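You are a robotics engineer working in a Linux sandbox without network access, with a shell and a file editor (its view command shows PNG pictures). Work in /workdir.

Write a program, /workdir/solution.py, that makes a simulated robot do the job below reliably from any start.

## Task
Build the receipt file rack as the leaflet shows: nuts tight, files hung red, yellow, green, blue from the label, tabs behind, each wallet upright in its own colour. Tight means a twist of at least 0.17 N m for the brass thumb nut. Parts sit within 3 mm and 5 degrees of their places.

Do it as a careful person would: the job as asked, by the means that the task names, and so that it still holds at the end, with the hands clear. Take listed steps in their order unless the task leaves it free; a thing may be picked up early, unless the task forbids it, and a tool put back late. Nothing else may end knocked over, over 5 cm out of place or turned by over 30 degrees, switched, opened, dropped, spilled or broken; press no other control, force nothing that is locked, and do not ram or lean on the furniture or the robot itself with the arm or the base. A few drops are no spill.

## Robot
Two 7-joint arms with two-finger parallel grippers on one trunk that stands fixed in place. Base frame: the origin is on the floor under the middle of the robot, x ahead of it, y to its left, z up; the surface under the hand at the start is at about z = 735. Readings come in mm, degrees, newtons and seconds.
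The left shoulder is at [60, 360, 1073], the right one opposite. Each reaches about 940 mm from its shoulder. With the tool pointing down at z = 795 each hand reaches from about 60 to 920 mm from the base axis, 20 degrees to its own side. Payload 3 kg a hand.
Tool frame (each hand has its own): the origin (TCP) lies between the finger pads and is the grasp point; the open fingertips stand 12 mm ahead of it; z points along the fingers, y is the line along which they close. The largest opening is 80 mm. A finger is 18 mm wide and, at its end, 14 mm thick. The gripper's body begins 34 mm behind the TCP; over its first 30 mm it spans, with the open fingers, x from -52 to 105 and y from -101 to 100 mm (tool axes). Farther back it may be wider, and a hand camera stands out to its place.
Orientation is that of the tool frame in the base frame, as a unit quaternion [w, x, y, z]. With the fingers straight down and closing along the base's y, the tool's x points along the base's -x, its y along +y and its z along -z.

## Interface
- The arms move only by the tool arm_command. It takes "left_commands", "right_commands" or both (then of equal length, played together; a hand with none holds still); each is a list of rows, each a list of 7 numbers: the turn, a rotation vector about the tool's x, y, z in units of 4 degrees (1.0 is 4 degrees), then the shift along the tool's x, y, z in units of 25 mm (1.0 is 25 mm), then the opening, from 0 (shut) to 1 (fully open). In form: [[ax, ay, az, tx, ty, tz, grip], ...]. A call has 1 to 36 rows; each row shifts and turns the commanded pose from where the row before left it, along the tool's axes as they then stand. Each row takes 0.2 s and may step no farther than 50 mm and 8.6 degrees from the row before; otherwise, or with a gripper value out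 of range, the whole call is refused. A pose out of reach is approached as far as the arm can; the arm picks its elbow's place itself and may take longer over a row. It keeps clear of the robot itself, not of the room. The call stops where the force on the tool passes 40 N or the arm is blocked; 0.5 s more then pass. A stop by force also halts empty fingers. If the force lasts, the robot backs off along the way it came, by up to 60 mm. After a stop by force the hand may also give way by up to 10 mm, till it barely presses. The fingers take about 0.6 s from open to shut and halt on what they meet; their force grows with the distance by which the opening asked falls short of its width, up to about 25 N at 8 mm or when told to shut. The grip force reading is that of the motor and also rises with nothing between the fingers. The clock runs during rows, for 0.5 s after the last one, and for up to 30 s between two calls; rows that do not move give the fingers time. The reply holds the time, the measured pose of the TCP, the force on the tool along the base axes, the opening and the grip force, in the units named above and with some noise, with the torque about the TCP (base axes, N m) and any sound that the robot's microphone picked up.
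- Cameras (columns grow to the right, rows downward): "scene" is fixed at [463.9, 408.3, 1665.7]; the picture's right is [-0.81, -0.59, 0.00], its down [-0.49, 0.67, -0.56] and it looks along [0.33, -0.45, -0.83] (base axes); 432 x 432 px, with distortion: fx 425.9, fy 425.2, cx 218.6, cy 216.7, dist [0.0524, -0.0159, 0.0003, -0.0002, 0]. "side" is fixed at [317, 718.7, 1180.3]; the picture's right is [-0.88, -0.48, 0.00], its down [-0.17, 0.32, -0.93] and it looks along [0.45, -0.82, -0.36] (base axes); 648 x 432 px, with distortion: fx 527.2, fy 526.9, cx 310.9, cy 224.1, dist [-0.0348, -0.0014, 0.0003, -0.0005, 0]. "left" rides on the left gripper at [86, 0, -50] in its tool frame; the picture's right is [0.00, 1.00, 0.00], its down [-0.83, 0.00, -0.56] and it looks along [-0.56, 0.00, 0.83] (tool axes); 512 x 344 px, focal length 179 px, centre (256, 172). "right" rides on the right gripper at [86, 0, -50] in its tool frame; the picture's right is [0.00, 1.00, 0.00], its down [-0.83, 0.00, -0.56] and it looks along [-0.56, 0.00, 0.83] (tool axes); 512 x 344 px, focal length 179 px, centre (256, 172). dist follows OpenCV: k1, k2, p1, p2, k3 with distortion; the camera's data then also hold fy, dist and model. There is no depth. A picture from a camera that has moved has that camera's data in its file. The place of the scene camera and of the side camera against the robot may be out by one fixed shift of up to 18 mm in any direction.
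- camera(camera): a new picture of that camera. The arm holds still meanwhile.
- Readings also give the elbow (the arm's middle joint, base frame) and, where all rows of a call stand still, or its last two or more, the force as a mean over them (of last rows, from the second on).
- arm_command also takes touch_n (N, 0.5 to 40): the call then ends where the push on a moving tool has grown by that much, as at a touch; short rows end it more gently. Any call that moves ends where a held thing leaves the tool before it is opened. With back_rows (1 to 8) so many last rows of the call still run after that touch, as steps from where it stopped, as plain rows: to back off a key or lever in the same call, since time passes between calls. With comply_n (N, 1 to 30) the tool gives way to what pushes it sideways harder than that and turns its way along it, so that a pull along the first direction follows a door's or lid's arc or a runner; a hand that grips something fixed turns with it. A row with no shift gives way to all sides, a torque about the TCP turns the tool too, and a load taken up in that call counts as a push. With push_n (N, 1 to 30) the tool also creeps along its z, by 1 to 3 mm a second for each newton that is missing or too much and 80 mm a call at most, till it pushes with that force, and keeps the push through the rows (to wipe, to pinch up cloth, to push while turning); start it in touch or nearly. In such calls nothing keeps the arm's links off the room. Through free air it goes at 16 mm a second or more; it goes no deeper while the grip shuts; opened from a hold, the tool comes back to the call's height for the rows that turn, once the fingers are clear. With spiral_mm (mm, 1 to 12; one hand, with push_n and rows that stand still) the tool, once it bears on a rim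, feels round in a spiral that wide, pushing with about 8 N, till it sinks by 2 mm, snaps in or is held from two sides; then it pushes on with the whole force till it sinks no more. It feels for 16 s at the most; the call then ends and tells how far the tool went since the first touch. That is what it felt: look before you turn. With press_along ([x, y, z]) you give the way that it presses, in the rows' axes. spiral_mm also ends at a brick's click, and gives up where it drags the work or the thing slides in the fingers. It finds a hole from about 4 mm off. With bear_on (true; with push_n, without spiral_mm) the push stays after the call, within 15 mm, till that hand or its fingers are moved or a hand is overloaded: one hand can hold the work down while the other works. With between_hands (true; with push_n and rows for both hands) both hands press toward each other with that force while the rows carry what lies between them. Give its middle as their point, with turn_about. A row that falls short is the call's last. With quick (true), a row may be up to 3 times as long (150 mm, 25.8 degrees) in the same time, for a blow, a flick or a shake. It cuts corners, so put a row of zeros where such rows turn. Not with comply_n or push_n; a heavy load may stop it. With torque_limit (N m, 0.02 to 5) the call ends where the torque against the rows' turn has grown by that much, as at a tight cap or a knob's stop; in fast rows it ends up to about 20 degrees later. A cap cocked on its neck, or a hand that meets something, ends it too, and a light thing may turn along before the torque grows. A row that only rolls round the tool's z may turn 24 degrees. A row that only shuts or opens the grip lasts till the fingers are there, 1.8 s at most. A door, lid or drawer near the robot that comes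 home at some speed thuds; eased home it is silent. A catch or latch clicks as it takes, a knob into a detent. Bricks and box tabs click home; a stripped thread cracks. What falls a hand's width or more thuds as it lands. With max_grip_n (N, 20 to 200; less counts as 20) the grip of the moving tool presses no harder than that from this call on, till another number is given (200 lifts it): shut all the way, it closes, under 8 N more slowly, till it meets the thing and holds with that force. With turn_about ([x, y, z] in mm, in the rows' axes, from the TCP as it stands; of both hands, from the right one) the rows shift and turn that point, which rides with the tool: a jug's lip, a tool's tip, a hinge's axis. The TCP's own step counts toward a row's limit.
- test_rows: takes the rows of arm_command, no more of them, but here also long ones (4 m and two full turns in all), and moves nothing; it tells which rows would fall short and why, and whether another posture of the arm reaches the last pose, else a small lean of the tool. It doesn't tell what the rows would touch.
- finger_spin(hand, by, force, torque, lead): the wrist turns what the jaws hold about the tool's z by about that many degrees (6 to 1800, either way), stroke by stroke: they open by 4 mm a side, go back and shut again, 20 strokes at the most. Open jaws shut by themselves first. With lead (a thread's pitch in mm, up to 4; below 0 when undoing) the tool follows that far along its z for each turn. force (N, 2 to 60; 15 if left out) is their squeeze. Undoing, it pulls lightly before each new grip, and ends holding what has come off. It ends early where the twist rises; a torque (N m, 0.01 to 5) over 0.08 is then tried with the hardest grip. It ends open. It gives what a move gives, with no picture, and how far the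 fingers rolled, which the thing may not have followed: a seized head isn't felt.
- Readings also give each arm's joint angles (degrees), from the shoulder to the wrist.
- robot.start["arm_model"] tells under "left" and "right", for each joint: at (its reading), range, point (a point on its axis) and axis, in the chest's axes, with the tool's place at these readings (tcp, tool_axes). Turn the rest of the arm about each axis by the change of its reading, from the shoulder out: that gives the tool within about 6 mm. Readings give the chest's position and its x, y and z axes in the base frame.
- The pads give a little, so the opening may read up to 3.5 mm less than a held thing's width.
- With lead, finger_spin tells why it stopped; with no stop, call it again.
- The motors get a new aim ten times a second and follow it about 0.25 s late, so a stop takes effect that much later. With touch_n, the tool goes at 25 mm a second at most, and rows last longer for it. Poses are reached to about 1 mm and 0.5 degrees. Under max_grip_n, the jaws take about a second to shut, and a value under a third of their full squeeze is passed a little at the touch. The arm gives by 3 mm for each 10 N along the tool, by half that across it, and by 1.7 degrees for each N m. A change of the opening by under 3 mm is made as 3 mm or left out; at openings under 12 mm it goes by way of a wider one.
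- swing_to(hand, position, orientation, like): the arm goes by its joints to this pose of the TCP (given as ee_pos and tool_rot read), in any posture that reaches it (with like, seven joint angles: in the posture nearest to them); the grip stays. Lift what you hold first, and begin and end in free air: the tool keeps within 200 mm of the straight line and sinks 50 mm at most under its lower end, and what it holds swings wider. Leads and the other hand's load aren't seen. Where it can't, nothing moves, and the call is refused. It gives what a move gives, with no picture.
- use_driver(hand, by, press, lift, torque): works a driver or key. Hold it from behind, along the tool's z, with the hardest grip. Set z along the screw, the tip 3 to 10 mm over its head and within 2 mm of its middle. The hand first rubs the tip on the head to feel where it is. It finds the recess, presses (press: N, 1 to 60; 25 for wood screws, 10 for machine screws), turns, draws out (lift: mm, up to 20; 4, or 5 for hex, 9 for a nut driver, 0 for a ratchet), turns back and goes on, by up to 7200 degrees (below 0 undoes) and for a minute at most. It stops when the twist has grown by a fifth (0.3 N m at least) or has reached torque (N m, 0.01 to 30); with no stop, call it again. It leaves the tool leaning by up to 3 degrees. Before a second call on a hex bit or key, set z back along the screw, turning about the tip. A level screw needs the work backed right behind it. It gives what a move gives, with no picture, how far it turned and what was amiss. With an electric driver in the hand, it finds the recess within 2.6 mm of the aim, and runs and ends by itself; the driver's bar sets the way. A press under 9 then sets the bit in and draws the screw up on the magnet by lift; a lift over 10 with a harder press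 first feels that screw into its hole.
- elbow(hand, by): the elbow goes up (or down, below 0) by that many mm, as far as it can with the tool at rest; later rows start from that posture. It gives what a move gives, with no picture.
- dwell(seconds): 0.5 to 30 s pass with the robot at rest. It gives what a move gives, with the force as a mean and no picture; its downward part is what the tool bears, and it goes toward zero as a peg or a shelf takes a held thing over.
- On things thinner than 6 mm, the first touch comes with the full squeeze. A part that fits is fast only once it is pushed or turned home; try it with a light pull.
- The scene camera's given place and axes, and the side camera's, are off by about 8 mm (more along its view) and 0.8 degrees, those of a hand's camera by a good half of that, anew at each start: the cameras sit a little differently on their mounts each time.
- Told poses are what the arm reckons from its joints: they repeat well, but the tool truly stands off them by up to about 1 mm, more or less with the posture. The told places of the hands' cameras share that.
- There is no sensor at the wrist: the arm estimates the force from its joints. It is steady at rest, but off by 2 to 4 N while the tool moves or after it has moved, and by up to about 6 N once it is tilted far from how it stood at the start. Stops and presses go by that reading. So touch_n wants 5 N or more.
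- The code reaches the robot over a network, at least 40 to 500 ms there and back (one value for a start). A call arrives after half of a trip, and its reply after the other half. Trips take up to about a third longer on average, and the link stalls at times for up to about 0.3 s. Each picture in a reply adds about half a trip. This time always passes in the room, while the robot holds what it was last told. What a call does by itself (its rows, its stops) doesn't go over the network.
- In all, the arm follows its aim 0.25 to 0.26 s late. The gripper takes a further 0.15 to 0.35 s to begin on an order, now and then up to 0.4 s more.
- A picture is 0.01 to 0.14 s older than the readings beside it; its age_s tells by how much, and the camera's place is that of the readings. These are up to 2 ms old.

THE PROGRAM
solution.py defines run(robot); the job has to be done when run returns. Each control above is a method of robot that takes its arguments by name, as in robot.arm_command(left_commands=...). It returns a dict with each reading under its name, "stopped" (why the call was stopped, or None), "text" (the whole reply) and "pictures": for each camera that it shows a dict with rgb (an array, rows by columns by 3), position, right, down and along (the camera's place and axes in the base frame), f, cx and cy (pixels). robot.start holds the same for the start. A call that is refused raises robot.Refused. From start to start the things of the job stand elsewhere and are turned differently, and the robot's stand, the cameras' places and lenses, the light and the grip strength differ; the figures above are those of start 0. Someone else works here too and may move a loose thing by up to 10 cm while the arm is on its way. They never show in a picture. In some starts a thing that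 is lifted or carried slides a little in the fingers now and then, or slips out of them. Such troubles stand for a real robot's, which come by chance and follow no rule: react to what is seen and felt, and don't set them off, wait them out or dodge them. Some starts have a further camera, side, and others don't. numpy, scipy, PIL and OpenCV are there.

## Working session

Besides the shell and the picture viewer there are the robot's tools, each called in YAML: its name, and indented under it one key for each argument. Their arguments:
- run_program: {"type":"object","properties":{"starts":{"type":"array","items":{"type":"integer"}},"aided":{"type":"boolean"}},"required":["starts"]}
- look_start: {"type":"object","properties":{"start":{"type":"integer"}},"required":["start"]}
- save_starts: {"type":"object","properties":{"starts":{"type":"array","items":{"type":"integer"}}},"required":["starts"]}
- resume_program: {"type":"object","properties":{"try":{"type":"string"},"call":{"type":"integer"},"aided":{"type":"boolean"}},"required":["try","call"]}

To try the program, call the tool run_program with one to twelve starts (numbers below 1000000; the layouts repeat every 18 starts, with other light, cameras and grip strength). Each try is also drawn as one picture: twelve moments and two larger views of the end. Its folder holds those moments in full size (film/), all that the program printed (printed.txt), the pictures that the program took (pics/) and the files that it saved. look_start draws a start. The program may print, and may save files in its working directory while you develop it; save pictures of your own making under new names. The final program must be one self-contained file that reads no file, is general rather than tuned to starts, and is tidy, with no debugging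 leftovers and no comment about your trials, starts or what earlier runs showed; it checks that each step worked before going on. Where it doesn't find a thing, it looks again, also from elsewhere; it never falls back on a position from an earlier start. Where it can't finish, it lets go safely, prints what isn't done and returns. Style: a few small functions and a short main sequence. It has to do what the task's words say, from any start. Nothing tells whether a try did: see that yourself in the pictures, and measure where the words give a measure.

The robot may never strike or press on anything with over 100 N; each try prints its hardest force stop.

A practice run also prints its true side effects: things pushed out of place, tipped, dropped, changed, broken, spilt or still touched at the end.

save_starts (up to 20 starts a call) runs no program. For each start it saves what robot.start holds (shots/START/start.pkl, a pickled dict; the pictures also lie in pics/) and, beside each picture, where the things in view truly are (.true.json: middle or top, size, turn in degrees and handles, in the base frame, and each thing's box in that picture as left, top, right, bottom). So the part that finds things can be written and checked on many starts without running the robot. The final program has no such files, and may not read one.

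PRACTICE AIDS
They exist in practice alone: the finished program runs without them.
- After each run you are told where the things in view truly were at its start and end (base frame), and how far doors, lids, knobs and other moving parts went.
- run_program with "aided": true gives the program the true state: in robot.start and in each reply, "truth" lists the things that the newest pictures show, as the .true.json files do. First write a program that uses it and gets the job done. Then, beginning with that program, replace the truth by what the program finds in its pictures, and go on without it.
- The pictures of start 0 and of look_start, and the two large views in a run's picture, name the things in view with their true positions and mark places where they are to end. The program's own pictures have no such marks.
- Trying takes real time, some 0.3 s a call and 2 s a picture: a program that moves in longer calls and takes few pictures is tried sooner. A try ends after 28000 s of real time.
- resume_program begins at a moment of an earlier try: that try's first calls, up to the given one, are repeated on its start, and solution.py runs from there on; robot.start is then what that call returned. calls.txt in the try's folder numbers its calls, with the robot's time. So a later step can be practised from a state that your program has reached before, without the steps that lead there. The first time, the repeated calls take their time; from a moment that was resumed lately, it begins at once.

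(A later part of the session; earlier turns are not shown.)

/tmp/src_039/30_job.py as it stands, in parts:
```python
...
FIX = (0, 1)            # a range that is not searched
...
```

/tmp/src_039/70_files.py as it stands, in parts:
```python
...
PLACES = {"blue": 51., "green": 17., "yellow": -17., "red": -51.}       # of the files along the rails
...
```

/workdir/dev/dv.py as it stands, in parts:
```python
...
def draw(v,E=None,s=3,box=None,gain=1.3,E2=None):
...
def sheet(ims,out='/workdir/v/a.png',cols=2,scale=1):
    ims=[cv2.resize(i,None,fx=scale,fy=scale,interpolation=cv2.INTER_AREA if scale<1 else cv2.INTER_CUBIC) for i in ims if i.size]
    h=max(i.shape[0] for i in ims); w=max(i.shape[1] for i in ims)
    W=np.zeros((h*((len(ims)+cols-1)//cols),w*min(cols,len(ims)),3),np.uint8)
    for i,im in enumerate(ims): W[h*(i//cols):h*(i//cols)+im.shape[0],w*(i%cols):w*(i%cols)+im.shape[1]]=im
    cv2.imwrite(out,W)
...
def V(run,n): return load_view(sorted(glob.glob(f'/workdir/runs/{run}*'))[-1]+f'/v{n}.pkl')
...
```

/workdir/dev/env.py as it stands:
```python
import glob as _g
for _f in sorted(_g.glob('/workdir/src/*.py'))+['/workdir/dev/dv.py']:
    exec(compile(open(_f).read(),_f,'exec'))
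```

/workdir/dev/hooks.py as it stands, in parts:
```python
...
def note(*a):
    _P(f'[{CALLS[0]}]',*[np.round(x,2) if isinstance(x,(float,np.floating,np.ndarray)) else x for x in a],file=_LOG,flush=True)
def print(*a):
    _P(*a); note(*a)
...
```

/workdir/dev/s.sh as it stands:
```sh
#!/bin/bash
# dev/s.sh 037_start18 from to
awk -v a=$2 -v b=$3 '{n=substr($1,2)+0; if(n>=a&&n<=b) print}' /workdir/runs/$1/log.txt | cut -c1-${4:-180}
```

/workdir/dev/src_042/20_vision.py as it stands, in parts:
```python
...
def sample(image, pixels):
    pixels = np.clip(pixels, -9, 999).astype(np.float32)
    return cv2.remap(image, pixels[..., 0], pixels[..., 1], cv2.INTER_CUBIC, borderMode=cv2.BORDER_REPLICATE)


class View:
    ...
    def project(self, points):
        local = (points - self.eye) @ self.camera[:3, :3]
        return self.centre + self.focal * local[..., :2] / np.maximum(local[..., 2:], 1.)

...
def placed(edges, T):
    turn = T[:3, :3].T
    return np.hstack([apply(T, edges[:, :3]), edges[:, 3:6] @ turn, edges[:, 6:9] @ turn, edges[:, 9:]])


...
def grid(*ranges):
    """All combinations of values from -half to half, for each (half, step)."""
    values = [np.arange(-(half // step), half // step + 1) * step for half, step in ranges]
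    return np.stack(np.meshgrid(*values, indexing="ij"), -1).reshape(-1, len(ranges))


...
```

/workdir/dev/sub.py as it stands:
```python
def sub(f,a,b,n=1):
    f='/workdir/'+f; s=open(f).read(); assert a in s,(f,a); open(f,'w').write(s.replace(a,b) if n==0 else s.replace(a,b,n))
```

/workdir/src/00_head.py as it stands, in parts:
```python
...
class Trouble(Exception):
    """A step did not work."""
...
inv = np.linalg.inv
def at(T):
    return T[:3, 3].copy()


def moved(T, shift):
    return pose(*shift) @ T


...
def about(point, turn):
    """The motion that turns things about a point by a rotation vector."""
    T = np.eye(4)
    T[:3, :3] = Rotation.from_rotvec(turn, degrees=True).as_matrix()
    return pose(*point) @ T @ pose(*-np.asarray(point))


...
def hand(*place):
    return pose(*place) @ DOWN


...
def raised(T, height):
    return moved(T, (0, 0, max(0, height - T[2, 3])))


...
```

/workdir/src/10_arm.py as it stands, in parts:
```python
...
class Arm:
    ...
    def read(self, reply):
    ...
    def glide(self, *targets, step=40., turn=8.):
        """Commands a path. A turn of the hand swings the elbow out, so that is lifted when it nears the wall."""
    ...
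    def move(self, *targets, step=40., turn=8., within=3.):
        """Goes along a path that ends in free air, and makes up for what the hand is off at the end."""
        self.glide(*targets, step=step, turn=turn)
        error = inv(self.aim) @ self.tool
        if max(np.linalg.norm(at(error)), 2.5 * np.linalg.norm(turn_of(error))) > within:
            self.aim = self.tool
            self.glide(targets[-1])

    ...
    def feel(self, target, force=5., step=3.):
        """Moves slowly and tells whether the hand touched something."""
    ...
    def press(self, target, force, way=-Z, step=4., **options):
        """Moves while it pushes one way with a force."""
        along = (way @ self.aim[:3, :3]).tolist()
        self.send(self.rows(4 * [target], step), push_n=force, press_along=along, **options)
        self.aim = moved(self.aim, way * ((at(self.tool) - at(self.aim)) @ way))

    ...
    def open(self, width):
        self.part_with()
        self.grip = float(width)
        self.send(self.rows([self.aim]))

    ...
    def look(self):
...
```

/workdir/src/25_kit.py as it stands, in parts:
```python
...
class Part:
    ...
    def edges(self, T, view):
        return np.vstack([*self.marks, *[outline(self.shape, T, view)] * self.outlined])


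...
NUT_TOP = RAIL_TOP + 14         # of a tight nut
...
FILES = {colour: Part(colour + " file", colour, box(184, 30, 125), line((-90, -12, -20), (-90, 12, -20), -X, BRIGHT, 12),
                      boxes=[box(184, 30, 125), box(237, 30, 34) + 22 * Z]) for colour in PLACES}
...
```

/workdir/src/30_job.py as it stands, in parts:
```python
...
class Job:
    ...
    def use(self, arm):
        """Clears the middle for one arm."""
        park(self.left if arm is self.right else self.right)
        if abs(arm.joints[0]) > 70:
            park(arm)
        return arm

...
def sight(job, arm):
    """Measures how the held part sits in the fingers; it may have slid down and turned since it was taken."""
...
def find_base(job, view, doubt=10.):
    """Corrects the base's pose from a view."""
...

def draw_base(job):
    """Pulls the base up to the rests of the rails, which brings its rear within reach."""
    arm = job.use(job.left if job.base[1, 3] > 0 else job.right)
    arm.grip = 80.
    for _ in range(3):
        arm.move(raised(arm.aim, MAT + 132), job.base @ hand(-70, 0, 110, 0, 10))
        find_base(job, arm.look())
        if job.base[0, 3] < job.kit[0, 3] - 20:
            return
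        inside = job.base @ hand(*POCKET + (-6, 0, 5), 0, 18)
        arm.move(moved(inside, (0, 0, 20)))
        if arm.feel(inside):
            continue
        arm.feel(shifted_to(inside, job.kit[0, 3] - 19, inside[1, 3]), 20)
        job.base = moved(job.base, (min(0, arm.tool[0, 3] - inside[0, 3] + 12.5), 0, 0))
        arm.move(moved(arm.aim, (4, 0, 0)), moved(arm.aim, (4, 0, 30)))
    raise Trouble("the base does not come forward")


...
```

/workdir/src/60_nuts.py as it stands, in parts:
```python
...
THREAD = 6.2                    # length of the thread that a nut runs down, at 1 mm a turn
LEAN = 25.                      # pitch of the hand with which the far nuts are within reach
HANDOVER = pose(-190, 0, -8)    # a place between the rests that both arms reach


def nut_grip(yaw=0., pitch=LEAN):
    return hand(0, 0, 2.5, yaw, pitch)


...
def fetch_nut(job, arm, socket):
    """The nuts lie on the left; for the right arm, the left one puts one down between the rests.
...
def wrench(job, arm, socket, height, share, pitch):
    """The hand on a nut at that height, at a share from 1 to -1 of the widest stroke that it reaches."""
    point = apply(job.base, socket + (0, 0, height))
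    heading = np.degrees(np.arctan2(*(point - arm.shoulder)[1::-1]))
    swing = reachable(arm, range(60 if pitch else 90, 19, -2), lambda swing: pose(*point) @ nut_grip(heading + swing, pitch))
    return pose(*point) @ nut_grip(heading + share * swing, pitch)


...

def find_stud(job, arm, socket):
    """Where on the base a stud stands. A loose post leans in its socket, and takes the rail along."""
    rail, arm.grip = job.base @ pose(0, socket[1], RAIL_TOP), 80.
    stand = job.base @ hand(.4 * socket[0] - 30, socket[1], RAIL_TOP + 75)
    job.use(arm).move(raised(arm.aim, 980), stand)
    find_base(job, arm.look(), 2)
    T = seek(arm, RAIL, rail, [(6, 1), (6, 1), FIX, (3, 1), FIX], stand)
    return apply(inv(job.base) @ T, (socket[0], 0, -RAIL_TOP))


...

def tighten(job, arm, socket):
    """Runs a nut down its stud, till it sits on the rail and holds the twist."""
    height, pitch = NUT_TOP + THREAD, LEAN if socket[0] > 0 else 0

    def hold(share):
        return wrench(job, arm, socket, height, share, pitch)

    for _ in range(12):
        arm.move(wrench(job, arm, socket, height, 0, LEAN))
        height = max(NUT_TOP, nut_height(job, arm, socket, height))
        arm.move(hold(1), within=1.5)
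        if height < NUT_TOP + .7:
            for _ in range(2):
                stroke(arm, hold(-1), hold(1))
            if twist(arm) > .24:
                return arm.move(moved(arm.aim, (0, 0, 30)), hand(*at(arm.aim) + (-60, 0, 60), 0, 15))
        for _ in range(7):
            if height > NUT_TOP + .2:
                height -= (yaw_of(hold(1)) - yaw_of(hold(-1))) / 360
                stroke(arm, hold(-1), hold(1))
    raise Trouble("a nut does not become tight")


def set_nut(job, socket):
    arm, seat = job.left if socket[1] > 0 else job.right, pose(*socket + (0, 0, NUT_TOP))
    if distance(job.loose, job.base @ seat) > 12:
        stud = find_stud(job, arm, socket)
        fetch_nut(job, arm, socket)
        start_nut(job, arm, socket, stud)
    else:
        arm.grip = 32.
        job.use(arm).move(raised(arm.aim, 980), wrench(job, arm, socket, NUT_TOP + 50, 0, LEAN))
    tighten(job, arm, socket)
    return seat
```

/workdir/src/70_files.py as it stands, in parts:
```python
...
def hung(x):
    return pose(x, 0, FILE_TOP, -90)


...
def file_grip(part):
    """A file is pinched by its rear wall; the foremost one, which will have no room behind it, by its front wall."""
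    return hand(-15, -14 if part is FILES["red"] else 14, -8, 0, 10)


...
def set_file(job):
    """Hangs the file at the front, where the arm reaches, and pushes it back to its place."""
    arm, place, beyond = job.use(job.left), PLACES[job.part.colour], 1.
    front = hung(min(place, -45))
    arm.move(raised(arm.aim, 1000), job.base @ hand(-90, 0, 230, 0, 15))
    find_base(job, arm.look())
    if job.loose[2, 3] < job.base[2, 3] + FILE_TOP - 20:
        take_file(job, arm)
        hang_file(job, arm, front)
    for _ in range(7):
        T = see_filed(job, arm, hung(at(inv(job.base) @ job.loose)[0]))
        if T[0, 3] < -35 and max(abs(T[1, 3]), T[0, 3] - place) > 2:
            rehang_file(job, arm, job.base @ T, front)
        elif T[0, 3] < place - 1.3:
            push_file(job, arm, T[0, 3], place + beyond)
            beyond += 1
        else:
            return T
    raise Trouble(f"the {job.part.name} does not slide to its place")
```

View /workdir/v/a.png

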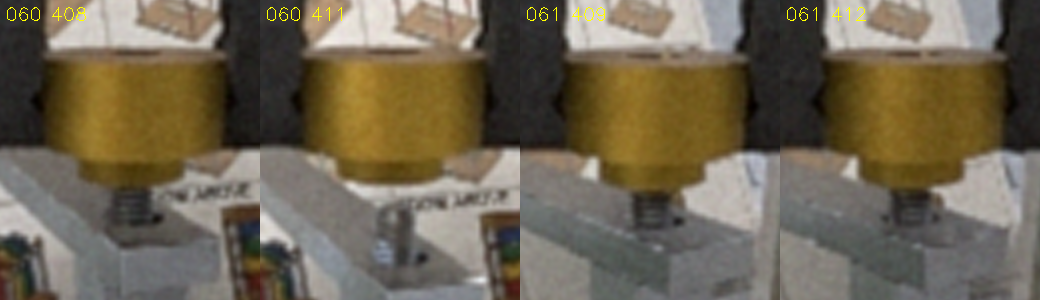

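```bash
cd /workdir
cat > /tmp/e.py <<'E'
exec(open('/workdir/dev/sub.py').read())
s=open('src/60_nuts.py').read()
a=s.index('def find_stud'); b=s.index('def tighten')
s=s[:a]+'''def catches(arm):
    """Gives a nut that touches its stud a small turn, and tells whether the rail then follows a light pull."""
    arm.press(about(at(arm.aim), -20 * Z) @ arm.aim, 6)
    before, start = arm.look(), at(arm.tool)
    arm.glide(moved(arm.aim, (0, 0, 8)), step=2)
    after, points = arm.look(), (start - 25 * Z + grid((6, 1), (6, 1), (5, 1)))[None]
    was = sample(before.rgb, before.project(points))
    stayed, followed = (np.abs(sample(after.rgb, after.project(points + shift)) - was).mean()
                        for shift in (0, at(arm.tool) - start))
    note("catch", before.call, after.call, at(arm.tool) - start, stayed, followed)  #dev
    return followed < stayed


def start_nut(job, arm, socket):
    """Feels for the stud with the held nut till the thread catches, and draws the post upright with it."""
    def hold(spot, height, share):
        return moved(wrench(job, arm, socket + spot, NUT_TOP + THREAD + height, share, LEAN), (0, 0, slid))

    slid = 0
    arm.move(hold(0, 35, 0), hold(0, 14, 0))
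    sight(job, arm)
    slid = at(inv(arm.load) @ inv(nut_grip()))[2]
    for spot in SPOTS:
        arm.move(hold(spot, 5, .8), within=1)
        touched = arm.feel(hold(spot, -3, .8), 5, 2)
        note("nut on", spot, at(inv(job.base) @ arm.tool @ arm.load) - socket, slid)  #dev
        if touched and catches(arm):
            arm.press(hold(0, 0, -1), 6)
            return arm.open(32)
        arm.glide(raised(arm.aim, hold(0, 5, 0)[2, 3]))
    raise Trouble("a nut does not catch on its stud")


'''+s[b:]
s=s.replace('''        stud = find_stud(job, arm, socket)
        fetch_nut(job, arm, socket)
        start_nut(job, arm, socket, stud)
''','''        check_base(job, job.left)
        fetch_nut(job, arm, socket)
        start_nut(job, arm, socket)
''')
s=s.replace('''that both arms reach

''','''that both arms reach

# A loose post leans in its socket, mostly across the rail, so its stud may stand at any of these spots.
SPOTS = sorted(grid((4, 2), (7, 1.15), FIX)[::2], key=lambda spot: np.hypot(2 * spot[0], spot[1]))

''',1)
open('src/60_nuts.py','w').write(s)
sub('src/30_job.py','''def draw_base(job):''','''def check_base(job, arm):
    """Has a fresh look at the base, from above the rack's full height."""
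    arm.grip = 80.
    job.use(arm).move(raised(arm.aim, 1000), job.base @ hand(-90, 0, 230, 0, 15))
    find_base(job, arm.look())


def draw_base(job):''')
sub('src/70_files.py','''    arm, place, beyond = job.use(job.left), PLACES[job.part.colour], 1.
    front = hung(min(place, -45))
    arm.move(raised(arm.aim, 1000), job.base @ hand(-90, 0, 230, 0, 15))
    find_base(job, arm.look())
''','''    arm, place, beyond = job.left, PLACES[job.part.colour], 1.
    front = hung(min(place, -45))
    check_base(job, arm)
''')
E
cat dev/sub.py; python3 /tmp/e.py; cat > /tmp/a.py <<'E'
exec(open('/workdir/dev/env.py').read())
print(np.array(SPOTS)[:12].T)
for run,a,b in (('055',410,413),('056',412,415),('057',411,414),('058',411,414),('059',411,414),('060',408,411),('061',409,412)):
    before,after=V(run,a),V(run,b); start=at(before.tool)
    points=(start - 25 * Z + grid((6, 1), (6, 1), (5, 1)))[None]
    was = sample(before.rgb, before.project(points))
    print(run,at(after.tool)-start,[np.abs(sample(after.rgb, after.project(points + shift)) - was).mean() for shift in (0, at(after.tool) - start)])
E
python3 /tmp/a.py
```

```text
def sub(f,a,b,n=1):
    f='/workdir/'+f; s=open(f).read(); assert a in s,(f,a); open(f,'w').write(s.replace(a,b) if n==0 else s.replace(a,b,n))
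[[ 0.    0.    0.   -2.   -2.    2.    2.    0.    0.   -2.   -2.    2.  ]
 [ 0.   -2.3   2.3  -1.15  1.15 -1.15  1.15 -4.6   4.6  -3.45  3.45 -3.45]
 [ 0.    0.    0.    0.    0.    0.    0.    0.    0.    0.    0.    0.  ]]
055 [-0.6 -0.7  3.2] [np.float32(9.331811), np.float32(18.76119)]
056 [ 0.2 -0.5  2.6] [np.float32(9.014676), np.float32(6.5089626)]
057 [-0.8  0.3  0.2] [np.float32(6.5588474), np.float32(6.2840495)]
058 [-0.8 -0.4  1.1] [np.float32(9.195082), np.float32(5.217461)]
059 [-0.4 -0.1  1.6] [np.float32(7.4792256), np.float32(15.644704)]
060 [0.3 0.2 5.3] [np.float32(15.197356), np.float32(24.611914)]
061 [ 0.3 -0.3  3.5] [np.float32(12.506047), np.float32(5.7777696)]
```

```bash
cd /workdir; grep -vE "^\[[0-9]+\]   [lr] |locate|^\[[0-9]+\] base|REPORT|where|flips|test" runs/054_start87/log.txt | awk '/checkpoint 14/{f=1} f' | cut -c1-190 | awk '!/match/' | head -90
```

```text
[769] == checkpoint 14 call 769 t 1391.0
[771] swing right [ 0.33  0.36 -0.12] 0.16 [0.4, -20.1, 1.0, 144.8, 0.4, 55.1, 1.2]
[785] INJECT blue file 2 16
[787] LOST blue file [ 776.14  240.52 1071.89  -28.06   -0.18    0.45] 0.0 after 6.1 [ -12.  -106.6  203. ]
[787] the blue file: the blue file slipped out of the fingers
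[788] TRUTH [([751.0, 212.0, 781.0], -1.0, 117)]
[791] swing left [ 0.4  -0.4  -0.26] 0.2 [0.8, -20.0, 0.6, 144.8, 0.3, 55.1, 1.2]
[801] hunted blue file [751.39 165.79 757.49  -0.81   0.21 117.49] 117.49
[803] swing left [-0.1  -0.2  -0.26] 0.36 [-0.6, -20.1, 2.0, 144.9, 0.5, 55.1, 1.0]
[804] TRUTH [([751.0, 212.0, 781.0], -1.0, 117)]
[815] hunted blue file [751.09 165.82 758.28  -0.83  -0.24 117.62] 117.62
[817] swing left [ 0.2  -0.5   0.44] 0.0 [0.6, -20.0, 0.7, 144.7, 0.4, 55.3, 1.1]
[818] TRUTH [([751.0, 212.0, 781.0], -1.0, 117)]
[829] hunted blue file [751.35 165.81 758.45  -0.46  -0.22 117.31] 117.31
[831] swing left [ 0.2  -0.2   0.14] 0.16 [0.2, -19.9, 1.1, 144.7, 0.6, 55.3, 0.8]
[832] TRUTH [([751.0, 212.0, 781.0], -1.0, 117)]
[843] hunted blue file [751.23 165.8  758.16  -0.79  -0.15 117.4 ] 117.4
[845] swing left [-0.1   0.3  -0.06] 0.4 [-1.0, -20.1, 2.2, 144.9, 1.2, 55.0, 0.2]
[846] TRUTH [([751.0, 212.0, 781.0], -1.0, 117)]
[857] hunted blue file [751.4  165.5  757.72  -0.89  -0.   117.43] 117.43
[859] swing left [ 0.1  -0.2   0.04] 0.32 [-0.8, -20.0, 2.2, 144.7, 0.7, 55.3, 1.1]
[860] TRUTH [([751.0, 212.0, 781.0], -1.0, 117)]
[871] hunted blue file [751.18 165.79 758.17  -0.83  -0.13 117.48] 117.48
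[873] swing left [-0.3   0.1   0.24] 0.26 [0.4, -20.0, 0.9, 144.7, 0.5, 55.3, 0.7]
[874] TRUTH [([751.0, 212.0, 781.0], -1.0, 117)]
[886] TRUTH [([751.0, 212.0, 781.0], -1.0, 117)]
[890] swing right [-0.27  0.16 -0.42] 0.23 [1.2, -20.2, 0.2, 145.0, 0.1, 55.0, 1.3]
[899] hunted blue file [751.25 165.76 758.08  -0.87  -0.16 117.31] 117.31
[901] swing left [0.   0.2  0.54] 0.28 [-0.6, -20.1, 1.8, 144.7, 1.0, 55.3, 0.4]
[902] TRUTH [([751.0, 212.0, 781.0], -1.0, 117)]
[902] NOT DONE the blue file
[905] == checkpoint 15 call 905 t 1567.7
[918] the green file: the green file is not in sight
[919] TRUTH [([795.0, 295.0, 791.0], -1.0, 63)]
[922] swing left [ 0.3  -0.4   0.24] 0.16 [0.4, -19.9, 1.0, 144.6, 0.3, 55.3, 1.1]
[933] TRUTH [([795.0, 295.0, 791.0], -1.0, 63)]
[936] swing left [ 0.9  -0.4   0.34] 0.0 [0.3, -19.8, 1.1, 144.5, 0.5, 55.3, 1.0]
[947] TRUTH [([795.0, 295.0, 791.0], -1.0, 63)]
[950] swing left [ 0.4  -0.3  -0.16] 0.28 [0.3, -19.9, 1.2, 144.7, 0.2, 55.1, 1.4]
[960] hunted green file [869.92 294.11 835.73  52.19 -36.3   68.37] 72.72
[962] swing left [-0.7   0.2  -0.36] 0.28 [0.2, -20.2, 1.1, 145.0, 0.6, 55.0, 1.0]
[963] slide left [819.18 261.99 899.72   0.    -0.     0.  ] [-223.13  -59.79    0.  ]
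[978] hunted green file [777.5  349.29 811.68  -8.    -0.21 -64.24] 64.24
[981] swing left [ 0.    0.1  -0.06] 0.0 [1.9, -20.0, -0.5, 144.7, -0.2, 55.2, 1.5]
[982] TRUTH [([770.0, 303.0, 790.0], -8.0, 64)]
[993] hunted green file [776.65 349.13 812.41  -7.51  -0.08 -63.89] 63.89
[995] swing left [-0.2   0.1   0.34] 0.16 [0.8, -20.1, 0.6, 144.8, 0.3, 55.2, 1.1]
[996] TRUTH [([770.0, 303.0, 790.0], -8.0, 64)]
[1007] hunted green file [776.73 348.6  812.08  -7.63  -0.07 -63.91] 63.91
[1009] swing left [-0.2   0.3   0.04] 0.0 [1.0, -20.0, 0.3, 144.7, 0.2, 55.3, 1.2]
[1010] TRUTH [([770.0, 303.0, 790.0], -8.0, 64)]
[1021] hunted green file [776.42 349.2  813.    -7.38  -0.2  -63.81] 63.81
[1023] swing left [ 0.7  -0.7  -0.16] 0.11 [0.0, -19.8, 1.3, 144.6, 0.6, 55.3, 0.9]
[1024] TRUTH [([770.0, 303.0, 790.0], -8.0, 64)]
[1036] TRUTH [([770.0, 303.0, 790.0], -8.0, 64)]
[1040] swing right [ 0.03 -0.24 -0.22] 0.34 [0.6, -20.2, 0.8, 145.0, 0.2, 55.1, 1.0]
[1049] hunted green file [776.51 349.24 812.85  -7.35  -0.19 -64.02] 64.02
[1051] swing left [0.7  0.9  0.44] 0.16 [-0.8, -20.0, 2.0, 144.6, 0.9, 55.2, 0.6]
[1052] TRUTH [([770.0, 303.0, 790.0], -8.0, 64)]
[1052] NOT DONE the green file
[1055] == checkpoint 16 call 1055 t 1778.2
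[1068] the yellow file: the yellow file is not in sight
[1069] TRUTH [([796.0, 512.0, 755.0], -1.0, 94)]
[1072] swing left [ 0.4  -0.6   0.14] 0.23 [0.7, -19.9, 0.8, 144.7, 0.1, 55.3, 1.3]
[1082] hunted yellow file [795.01 438.31 759.97  -1.11   0.07  85.8 ] 85.8
[1084] swing left [ 0.4   0.4  -0.06] 0.16 [0.5, -19.9, 0.8, 144.7, 0.4, 55.2, 0.9]
[1085] slide left [832.1  550.38 778.74  45.    -0.   -20.  ] [-210.44 -121.5     0.  ]
[1102] hunted yellow file [589.97 439.29 757.78  15.65   0.65 -90.53] 90.53
[1104] swing left [ 0.5   0.3  -0.66] 0.2 [0.6, -19.7, 0.8, 144.6, 0.2, 55.3, 1.3]
[1105] transfer left [510.17 412.77 756.87  15.65   0.65 -90.53] [586.43 362.67 865.   -69.91  -0.     0.  ] [-84.   0.  -4.] 981.87
[1108] INJECT yellow file 2 44
[1110] LOST yellow file [590.28 438.16 871.25  15.69   0.83 -90.66] 0.0 after 2.8 [ -0.2  -0.1 113. ]
[1110] the yellow file: the yellow file slipped out of the fingers
[1111] TRUTH [([589.0, 413.0, 758.0], 26.0, 90)]
[1114] swing left [ 0.1  -0.2  -0.36] 0.16 [0.8, -19.9, 0.5, 144.7, 0.4, 55.1, 1.0]
[1124] hunted yellow file [567.   458.73 756.3   26.17   0.3  -90.24] 90.24
[1126] swing left [ 0.1  -0.4   0.04] 0.41 [1.4, -20.0, 0.0, 144.8, -0.1, 55.1, 1.7]
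[1127] transfer left [495.13 414.51 755.89  26.17   0.3  -90.24] [586.43 362.67 861.   -69.91  -0.     0.  ] [-84.   0.  -8.] 1005.89
[1130]    TEXT heard: crack
[1134]    TEXT heard: crack
[1137]    TEXT heard: thud, thud
[1159] the yellow file: the yellow file is not in sight
[1160] TRUTH [([237.0, 263.0, 13.0], -97.0, 90)]
[1163] swing left [-0.3   0.5   0.24] 0.26 [0.8, -20.2, 0.5, 144.9, 0.3, 55.0, 1.1]
[1174] TRUTH [([237.0, 263.0, 13.0], -97.0, 90)]
[1177] swing left [-0.1   0.1   0.04] 0.11 [-0.8, -20.1, 2.1, 144.8, 0.8, 55.2, 0.6]
[1200] the yellow file: the yellow file is not in sight
[1201] TRUTH [([237.0, 263.0, 13.0], -97.0, 90)]
[1204] swing left [-0.1   0.    0.04] 0.28 [0.8, -19.9, 0.5, 144.7, 0.4, 55.3, 0.9]
[1215] TRUTH [([237.0, 263.0, 13.0], -97.0, 90)]
```

```bash
cd /workdir; grep -vE "^\[[0-9]+\]   [lr] |locate|^\[[0-9]+\] base|REPORT|where|flips|test" runs/054_start98/log.txt | awk '/checkpoint 14/{f=1} f' | cut -c1-190 | awk '!/match/' | head -150
```

```text
[1099] == checkpoint 14 call 1099 t 1774.3
[1101] swing right [ 0.21 -0.07  0.08] 0.32 [0.5, -20.1, 1.0, 144.8, 0.2, 55.1, 1.3]
[1113] INJECT blue file 5 8
[1115] LOST blue file [ 795.15  404.01 1070.91   -0.34   -0.24    0.03] 0.0 after 4.6 [ -0.2   0.  202.3]
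[1115] the blue file: the blue file slipped out of the fingers
[1116] TRUTH [([796.0, 404.0, 817.0], 0.0, 0)]
[1119] swing left [0.1  0.   0.38] 0.2 [0.3, -20.0, 0.9, 144.7, 0.5, 55.2, 0.8]
[1129] hunted blue file [796.6  404.5  869.58  -0.34   0.33  -0.02] 0.33
[1131] swing left [ 0.   -0.1  -0.22] 0.36 [0.2, -20.0, 1.1, 144.7, 0.6, 55.3, 1.2]
[1132] transfer left [796.64 404.5  861.58  -0.34   0.33  -0.02] [615.44 334.84 861.    69.98  -0.     0.  ] [ 0.  0. -8.] 1036.0
[1149] hunted blue file [617.44 335.06 865.88  70.08  -0.08  -0.45] 0.46
[1151] swing left [-0.2   0.1   0.28] 0.16 [0.9, -20.1, 0.4, 144.8, 0.2, 55.2, 1.3]
[1152] slide left [618.38 334.72 878.39   0.    -0.     0.  ] [15.  0.  0.]
[1168] hunted blue file [618.4  339.25 862.88  70.13   0.24  -0.65] 0.69
[1170] swing left [-0.3   0.   -0.22] 0.11 [2.2, -20.0, -0.9, 144.8, -0.3, 55.3, 1.6]
[1171] slide left [619.34 338.91 875.4    0.    -0.     0.  ] [15.  0.  0.]
[1186] hunted blue file [619.34 342.44 863.13  70.27   0.38  -0.73] 0.82
[1188] swing left [-0.4   0.1  -0.02] 0.23 [0.8, -20.1, 0.6, 144.9, 0.2, 55.1, 1.2]
[1189] slide left [620.28 342.1  875.65   0.    -0.     0.  ] [15.  0.  0.]
[1204] hunted blue file [620.77 347.04 862.41  70.27   0.07  -0.61] 0.61
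[1206] swing left [ 0.    0.5  -0.22] 0.2 [2.1, -19.9, -0.8, 144.7, -0.3, 55.3, 1.4]
[1207] slide left [621.71 346.71 874.92   0.    -0.     0.  ] [15.  0.  0.]
[1222] hunted blue file [629.92 348.12 866.84  70.31  -0.09   3.3 ] 3.3
[1224] swing left [-0.1  -0.1   0.18] 0.36 [0.5, -20.2, 0.8, 144.9, 0.4, 55.0, 1.1]
[1225] slide left [630.86 347.79 879.28   0.    -0.     0.  ] [-15.   0.   0.]
[1241] hunted blue file [617.67 347.08 864.57  69.83   0.06  -0.44] 0.44
[1243] swing left [ 0.3   0.1  -0.02] 0.16 [2.2, -20.0, -0.9, 144.7, -0.3, 55.1, 1.5]
[1244] slide left [618.61 346.74 877.07   0.    -0.     0.  ] [15.  0.  0.]
[1259] hunted blue file [619.43 350.92 862.9   69.92  -0.05  -0.66] 0.66
[1261] swing left [-0.2   0.2  -0.32] 0.11 [0.7, -20.0, 0.7, 144.8, 0.3, 55.1, 1.1]
[1262] slide left [620.37 350.58 875.41   0.    -0.     0.  ] [15.  0.  0.]
[1267] the blue file: the blue file cannot be put to rights
[1268] TRUTH [([620.0, 354.0, 818.0], 71.0, 1)]
[1271] swing left [ 0.1   0.   -0.22] 0.16 [1.2, -20.0, 0.2, 144.7, 0.0, 55.2, 1.2]
[1281] hunted blue file [620.96 354.54 862.22  70.23  -0.02  -0.53] 0.53
[1283] swing left [-0.2  -0.2  -0.12] 0.16 [1.4, -20.0, 0.0, 144.7, 0.0, 55.4, 1.5]
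[1284] slide left [621.9  354.21 874.73   0.    -0.     0.  ] [15.  0.  0.]
[1299] hunted blue file [621.81 358.18 864.99  70.52  -0.02  -0.68] 0.68
[1301] swing left [-0.6   0.4   0.08] 0.34 [0.6, -20.2, 0.8, 145.0, 0.3, 55.0, 1.0]
[1302] slide left [622.76 357.84 877.5    0.    -0.     0.  ] [15.  0.  0.]
[1317] hunted blue file [623.5  362.27 862.4   70.62  -0.    -0.56] 0.56
[1319] swing left [ 0.5  -0.3   0.18] 0.2 [2.1, -19.9, -0.6, 144.5, -0.4, 55.4, 1.7]
[1320] slide left [624.44 361.94 874.91   0.    -0.     0.  ] [15.  0.  0.]
[1335] hunted blue file [624.32 366.27 863.46  70.76   0.13  -0.8 ] 0.81
[1337] swing left [ 0.9  -0.4  -0.52] 0.36 [1.0, -19.8, 0.4, 144.5, 0.2, 55.3, 1.0]
[1338] transfer left [624.43 366.25 855.46  70.76   0.13  -0.8 ] [615.44 334.84 861.    69.98  -0.     0.  ] [ 0.  0. -8.] 1030.46
[1355] hunted blue file [615.99 335.34 867.01  69.9   -0.12  -0.48] 0.49
[1357] swing left [ 0.3  -0.6  -0.22] 0.26 [0.3, -20.0, 1.2, 144.8, 0.4, 55.0, 1.1]
[1358] slide left [616.93 335.   879.52   0.    -0.     0.  ] [15.  0.  0.]
[1373] hunted blue file [617.21 339.11 866.12  69.96  -0.01  -0.43] 0.43
[1375] swing left [-0.1   0.3   0.18] 0.28 [1.9, -20.1, -0.6, 144.8, 0.0, 55.2, 1.3]
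[1376] slide left [618.15 338.77 878.62   0.    -0.     0.  ] [15.  0.  0.]
[1391] hunted blue file [618.35 343.73 864.62  69.47  -0.06  -0.93] 0.93
[1393] swing left [-0.4  -0.1  -0.62] 0.43 [0.8, -20.0, 0.6, 144.9, 0.0, 55.1, 1.7]
[1394] slide left [619.29 343.38 877.14   0.    -0.     0.  ] [15.  0.  0.]
[1410] hunted blue file [620.21 347.31 865.85  69.71  -0.06  -0.62] 0.63
[1412] swing left [ 0.9  -0.1  -0.12] 0.26 [2.3, -19.8, -1.0, 144.6, -0.3, 55.2, 1.8]
[1413] slide left [621.15 346.96 878.36   0.    -0.     0.  ] [15.  0.  0.]
[1418] the blue file: the blue file cannot be put to rights
[1419] TRUTH [([616.0, 352.0, 818.0], 70.0, 3)]
[1422] swing left [ 0.3  -0.3  -0.42] 0.34 [2.5, -20.0, -1.0, 144.8, -0.6, 55.0, 2.1]
[1432] hunted blue file [620.17 351.22 863.67  70.68   1.67   0.28] 1.69
[1434] swing left [ 0.3  -0.3  -0.02] 0.11 [1.1, -19.9, 0.3, 144.7, 0.1, 55.2, 1.2]
[1435] slide left [621.12 350.89 876.16   0.    -0.     0.  ] [15.  0.  0.]
[1449] hunted blue file [621.65 354.97 864.53  69.87   0.36  -1.08] 1.14
[1451] swing left [-0.3  -0.2  -0.22] 0.36 [2.5, -19.9, -1.1, 144.7, -0.4, 55.3, 2.0]
[1452] slide left [622.59 354.63 877.05   0.    -0.     0.  ] [15.  0.  0.]
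[1467] hunted blue file [624.03 359.01 866.26  69.99  -0.01  -0.45] 0.45
[1469] swing left [-0.5   0.3  -0.02] 0.0 [0.9, -20.0, 0.4, 144.8, 0.1, 55.2, 1.3]
[1470] slide left [624.97 358.67 878.77   0.    -0.     0.  ] [15.  0.  0.]
[1484] hunted blue file [625.54 362.85 863.02  70.06   0.07  -0.81] 0.82
[1487] swing left [-0.4  -0.1  -0.32] 0.26 [2.3, -20.1, -0.9, 144.9, -0.2, 55.0, 1.6]
[1488] transfer left [639.97 402.3  855.07  70.06   0.07  -0.81] [629.82 374.3  861.    69.98  -0.     0.  ] [42.  0. -8.] 1030.07
[1504] hunted blue file [615.95 333.93 866.17  70.04   0.09  -0.44] 0.45
[1506] swing left [ 0.   -0.1   0.98] 0.11 [0.2, -20.0, 1.2, 144.6, 0.4, 55.5, 1.0]
[1507] slide left [616.89 333.59 878.68   0.    -0.     0.  ] [15.  0.  0.]
[1522] hunted blue file [617.17 337.89 863.04  70.05   0.16  -0.7 ] 0.72
[1524] swing left [ 0.8  -0.5  -0.62] 0.28 [1.8, -19.7, -0.3, 144.5, -0.4, 55.3, 1.7]
[1525] slide left [618.11 337.55 875.55   0.    -0.     0.  ] [15.  0.  0.]
[1540] hunted blue file [618.67 341.83 864.67  70.12   0.03  -0.65] 0.65
[1542] swing left [-0.4  -0.1   0.18] 0.43 [0.8, -20.2, 0.6, 145.0, 0.1, 54.9, 1.1]
[1543] slide left [619.61 341.49 877.18   0.    -0.     0.  ] [15.  0.  0.]
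[1559] hunted blue file [620.24 345.47 866.32  70.17   0.05  -0.42] 0.43
[1561] swing left [ 0.1  -0.2  -0.02] 0.16 [2.3, -20.1, -0.9, 144.8, -0.5, 55.1, 1.7]
[1562] slide left [621.18 345.13 878.83   0.    -0.     0.  ] [15.  0.  0.]
[1567] the blue file: the blue file cannot be put to rights
[1568] TRUTH [([614.0, 351.0, 818.0], 71.0, 4)]
[1571] swing left [ 0.   -0.2   0.28] 0.16 [0.4, -20.0, 0.9, 144.7, 0.5, 55.2, 1.0]
[1581] hunted blue file [621.09 349.44 866.2   70.36  -0.08  -0.47] 0.48
[1583] swing left [ 0.4   0.4  -0.22] 0.16 [0.7, -19.8, 0.7, 144.6, 0.2, 55.3, 1.2]
[1584] slide left [622.04 349.1  878.71   0.    -0.     0.  ] [15.  0.  0.]
[1599] hunted blue file [622.16 353.65 866.56  70.49   0.04  -0.46] 0.46
[1601] swing left [ 0.3  -0.2  -0.22] 0.4 [2.1, -20.0, -0.7, 144.8, -0.5, 55.1, 2.0]
[1602] slide left [623.11 353.31 879.07   0.    -0.     0.  ] [15.  0.  0.]
[1618] hunted blue file [622.81 357.32 863.4   70.55   0.12  -0.75] 0.76
[1620] swing left [-0.1   0.1   0.08] 0.0 [0.9, -20.0, 0.5, 144.7, 0.2, 55.3, 1.2]
[1621] slide left [623.75 356.99 875.91   0.    -0.     0.  ] [15.  0.  0.]
[1635] hunted blue file [624.32 361.36 863.52  70.47  -0.06  -0.9 ] 0.91
[1638] swing left [ 0.   -0.2   0.48] 0.16 [2.3, -20.1, -0.9, 144.8, -0.4, 55.2, 1.7]
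[1639] slide left [625.27 361.03 876.03   0.    -0.     0.  ] [15.  0.  0.]
[1654] hunted blue file [625.54 365.05 866.41  70.46   0.11  -0.49] 0.5
[1670] sight blue file 1670 [-1.52  0.48  0.05 -0.09 -0.61  1.44] 0.75
[1676] hang [-44.86  -0.41 146.96 -90.17  -0.22  -0.18]
[1681] file 1681 [-42.98   0.22 149.   -90.2    0.02   0.28] 0.88 0.58
[1687] file 1687 [ 50.49  -0.77 149.01 -89.69   0.04   0.18] 0.85 0.64
[1688] == checkpoint 15 call 1688 t 2775.8
[1701] INJECT green file 8 16
[1706] sight green file 1706 [ 0.21 -0.93 -0.86 -0.13  0.39 -0.52] 0.42
[1709] the green file: a file does not go in between the rails
[1710] TRUTH [([729.0, 100.0, 972.0], -90.0, 10)]
[1712] the green file: the left hand met something on its way
[1713] TRUTH [([626.0, 323.0, 852.0], -71.0, 28)]
[1715] the green file: the left hand met something on its way
[1716] TRUTH [([627.0, 326.0, 849.0], -71.0, 25)]
[1724] swing left [-0.1   0.1  -0.62] 0.2 [0.8, -19.9, 0.5, 144.7, 0.4, 55.3, 1.0]
[1734] hunted green file [612.98 348.81 868.02 -69.92  -0.45   0.73] 0.86
[1750] sight green file 1750 [-0.26 -1.86 -2.22 -0.11  0.74 -0.98] 0.82
[1756] hang [-44.5   -0.42 146.88 -89.9    0.15  -0.35]
[1761] file 1761 [-42.23  -0.26 149.   -89.79  -0.09   0.26] 0.95 0.65
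[1767] file 1767 [ 17.27  -0.71 149.01 -90.13  -0.04   0.21] 0.94 0.65
[1768] == checkpoint 16 call 1768 t 2885.3
[1783] INJECT yellow file 4 17
[1785] LOST yellow file [ 773.68  297.65 1072.16  -36.63    0.19   -0.13] 0.0 after 6.6 [ -21.5 -167.5  203. ]
[1785] the yellow file: the yellow file slipped out of the fingers
[1786] TRUTH [([872.0, 461.0, 759.0], -37.0, 90)]
[1789] swing left [ 0.   -0.2   0.08] 0.16 [0.6, -20.0, 0.8, 144.7, 0.4, 55.2, 1.0]
[1799] hunted yellow file [ 787.12  497.03  818.67 -125.46   41.11   89.08] 89.31
[1801] swing left [-0.2  -0.1   0.38] 0.36 [-0.3, -20.0, 1.7, 144.7, 0.4, 55.4, 1.0]
[1802] slide left [843.64 394.11 890.36  90.    -0.   -20.  ] [-243.    0.    0.]
[1818] hunted yellow file [ 770.59  503.01  790.77 -138.34   26.49  100.66] 99.53
[1820] swing left [ 0.2   0.5  -0.22] 0.26 [-1.5, -20.1, 2.8, 144.9, 1.0, 55.0, 0.5]
[1821] slide left [835.91 543.8  785.21 -90.    -0.     0.  ] [-231.    0.    0.]
[1838] hunted yellow file [683.18 527.16 758.61 164.05  -0.32  90.16] 90.16
[1840] swing left [-0.4   0.6   0.08] 0.26 [0.8, -20.1, 0.5, 144.9, 0.2, 55.0, 1.0]
[1841] slide left [704.84 483.32 784.96  -0.    20.   -20.  ] [-86.97 -86.97   0.  ]
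[1857] hunted yellow file [597.15 448.64 762.3  -13.41  11.26 -87.4 ] 87.45
[1859] swing left [ 0.5   0.1  -0.12] 0.26 [0.8, -20.0, 0.5, 144.7, 0.4, 55.1, 1.0]
[1860] transfer left [515.23 459.95 745.55  47.43   7.82 -98.52] [586.74 413.78 861.   -70.02  60.     0.  ] [-84.   0.  -8.] 945.55
[1878] hunted yellow file [616.31 336.02 866.17 -70.01   0.1    0.66] 0.67
[1888] the yellow file: the fingers came down on the yellow file
[1889] TRUTH [([615.0, 335.0, 817.0], -70.0, 0)]
[1892] swing left [-1.   -0.1  -0.32] 0.26 [0.4, -20.2, 1.0, 145.0, 0.4, 55.0, 0.9]
[1902] hunted yellow file [615.76 336.15 866.39 -69.79   0.41   0.92] 1.01
[1918] sight yellow file 1918 [ 2.15 -0.23 -1.58  0.84  0.9  -1.47] 0.61
[1924] hang [-45.14  -0.79 145.5  -89.96   0.32   0.08]
[1929] file 1929 [-42.4    1.7  149.01 -90.84   0.02   0.29] 0.93 0.62
[1935] file 1935 [-16.8    1.69 149.01 -89.9   -0.08   0.32] 0.93 0.7
[1936] == checkpoint 17 call 1936 t 3185.4
[1949] INJECT red file 6 16
[1951] LOST red file [ 755.48  175.99 1072.32  -50.25   -0.25    0.01] 0.0 after 7.0 [ -36.8 -129.8  202.1]
```

```bash
cd /workdir; grep -l "LOST.*\(file\|wallet\)" runs/*/log.txt | while read f; do grep -H -B1 "LOST.*\(file\|wallet\)" $f | grep -v "^--" | cut -c1-170; done | head -40; dev/s.sh 054_start87 1124 1140 230; grep -h "sight .* file" runs/0[345]*/log.txt | awk '{print $NF}' | sort -n | awk '{a[NR]=$1} END{print NR, a[1],a[2],a[3],a[4],a[5],a[int(NR/10)],a[int(NR/2)]}'; cat > /tmp/a.py <<'E'
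exec(open('/workdir/dev/env.py').read())
ims=[]
for run,n,part in (('054_start98',1706,FILES['green']),('054_start98',1750,FILES['green'])):
    v=V(run,n); T=v.tool@inv(file_grip(part)); ims.append(draw(v,placed(part.edges(T,v),T),1.5))
ims+= [cv2.resize(cv2.imread(f'runs/054_start87/scene{n}.png'),None,fx=1.2,fy=1.2) for n in (788,1111)]
sheet(ims,cols=2)
E
python3 /tmp/a.py
```

```text
runs/037_start27/log.txt-[862]   r 5 touch_n=6 at [ 745.64 -282.36  879.29] err [-0.06 -0.26 -0.64] [0.1 0.2 0.1] f [-1.7  1.9  2.2] t [-0.08  0.14  0.04] w 27.7 
runs/037_start27/log.txt:[865] LOST red wallet [ 810.44 -282.14 1041.32    0.29    0.02    0.15] 0.0 after 3.3 [ 64.8    0.33 162.03]
runs/039_start36/log.txt-[145] INJECT blue wallet 4 8
runs/039_start36/log.txt:[147] LOST blue wallet [ 810.38 -435.28 1070.55   -0.29    0.02    0.21] 0.0 after 5.1 [  0.3  -0.2 190.1]
runs/039_start36/log.txt-[181] INJECT green file 4 8
runs/039_start36/log.txt:[183] LOST green file [ 795.98  120.77 1048.51   -0.11   -0.13    0.01] 0.0 after 5.0 [ -0.1  -0.1 179.9]
runs/039_start36/log.txt-[205] INJECT red file 4 8
runs/039_start36/log.txt:[207] LOST red file [ 796.72  186.87 1048.9    -0.1     0.1     0.12] 0.0 after 5.0 [ -0.2   0.  179.7]
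runs/039_start37/log.txt-[161] INJECT green wallet 5 8
runs/039_start37/log.txt:[163] LOST green wallet [ 810.7  -229.83 1093.53    0.29   -0.2     0.15] 0.0 after 4.6 [ -0.2  -1.  215. ]
runs/039_start37/log.txt-[197] INJECT blue file 6 8
runs/039_start37/log.txt:[199] LOST blue file [ 795.58  353.81 1072.74   -0.02    0.21   -0.23] 0.0 after 4.8 [ -0.7   0.6 204. ]
runs/039_start37/log.txt-[221] INJECT yellow file 5 8
runs/039_start37/log.txt:[223] LOST yellow file [ 795.37  419.47 1071.32   -0.11   -0.02    0.01] 0.0 after 4.3 [  0.6   0.  202.9]
runs/039_start38/log.txt-[155] INJECT blue wallet 3 8
runs/039_start38/log.txt:[157] LOST blue wallet [ 810.93 -434.52 1046.42   -0.25   -0.2    -0.4 ] 0.0 after 4.2 [ -0.1   0.9 166. ]
runs/039_start38/log.txt-[179] INJECT yellow wallet 1 8
runs/039_start38/log.txt:[181] LOST yellow wallet [ 811.23 -486.42  997.23   -0.25    0.17   -0.04] 0.0 after 3.9 [ -0.6  -0.1 117.4]
runs/039_start38/log.txt-[207] INJECT blue file 3 16
runs/039_start38/log.txt:[209] LOST blue file [ 768.17  121.77 1072.37  -34.03    0.08    0.81] 0.0 after 6.2 [ -17.  -126.1  203.2]
runs/039_start39/log.txt-[179] INJECT blue wallet 1 8
runs/039_start39/log.txt:[181] LOST blue wallet [ 810.29 -334.31  997.33    0.15    0.02   -0.29] 0.0 after 4.8 [ -0.3   0.8 117.6]
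runs/039_start39/log.txt-[203] INJECT yellow wallet 3 8
runs/039_start39/log.txt:[205] LOST yellow wallet [ 807.49 -387.6  1045.63   -0.11    0.02    0.03] 0.0 after 5.2 [ -0.6  -0.1 165.7]
runs/039_start39/log.txt-[230] INJECT blue file 0 15
runs/039_start39/log.txt:[232] LOST blue file [ 782.2   281.39 1071.5   -17.8    -0.     -0.06] 0.0 after 7.0 [ -8.5 -67.9 203.5]
runs/039_start40/log.txt-[193] INJECT green wallet 5 8
runs/039_start40/log.txt:[195] LOST green wallet [ 810.21 -279.58 1094.56   -0.07   -0.2    -0.22] 0.0 after 5.1 [  0.3   1.3 215. ]
runs/039_start40/log.txt-[229] INJECT blue file 1 16
runs/039_start40/log.txt:[231] LOST blue file [ 778.05  214.17 1071.61  -22.09   -0.32    0.14] 0.0 after 6.0 [ -9.7 -85.  203.3]
runs/039_start41/log.txt-[160] INJECT blue wallet 1 8
runs/039_start41/log.txt:[162] LOST blue wallet [ 811.05 -335.07  997.89   -0.04    0.02    0.25] 0.0 after 4.8 [ -0.3   0.3 117.1]
runs/039_start41/log.txt-[184] INJECT yellow wallet 6 8
runs/039_start41/log.txt:[186] LOST yellow wallet [ 809.95 -387.36 1095.07   -0.21   -0.09   -0.29] 0.0 after 6.2 [ -0.2   0.  214.7]
runs/039_start41/log.txt-[211] INJECT green file 0 15
runs/039_start41/log.txt:[213] LOST green file [ 782.45  181.37 1072.91  -19.81    0.44   -0.39] 0.0 after 7.2 [ -8.1 -41.4 203.7]
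runs/039_start41/log.txt-[235] INJECT red file 7 8
runs/039_start41/log.txt:[237] LOST red file [ 796.46  287.13 1071.82   -0.2    -0.24    0.36] 0.0 after 6.0 [  1.   -1.1 203.1]
runs/039_start42/log.txt-[172] INJECT green wallet 4 8
runs/039_start42/log.txt:[174] LOST green wallet [ 810.23 -230.9  1069.7    -0.29   -0.2    -0.15] 0.0 after 4.8 [  0.9   0.5 190.8]
[1124] match yellow file [1118, 1121, 1124] [ 594.56  402.63  756.56 -153.83   -0.3   -89.76] 0.82 0.78 0.81
[1124] flips [ -215.65  -697.28 -1136.41  -519.86]
[1124] hunted yellow file [567.   458.73 756.3   26.17   0.3  -90.24] 90.24
[1126] swing left [ 0.1  -0.4   0.04] 0.41 [1.4, -20.0, 0.0, 144.8, -0.1, 55.1, 1.7]
[1127] test 15 every row is in reach
[1127] transfer left [495.13 414.51 755.89  26.17   0.3  -90.24] [586.43 362.67 861.   -69.91  -0.     0.  ] [-84.   0.  -8.] 1005.89
[1129]   l 12 touch_n=6 at [494.8  414.6  755.74] err [-0.29  0.1  -0.17] [ 0.2  0.2 -0.3] f [1.  0.1 1.4] t [ 0.29  0.25 -0.04] w 42.0 
[1130]    TEXT heard: crack
[1134]   l 16 touch_n=5 at [587.7  364.   885.24] err [ 1.31  1.33 32.2 ] [ 0.1 -0.3 -0.1] f [-0.8  0.5  0.3] t [ 0.09 -0.14  0.18] w 25.8 row 4 (left hand): TOUCH; the commanded pose now lies on the
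[1134]    TEXT heard: crack
[1137]    TEXT heard: thud, thud
80 0.42 0.57 0.6 0.61 0.63 0.68 0.81
```

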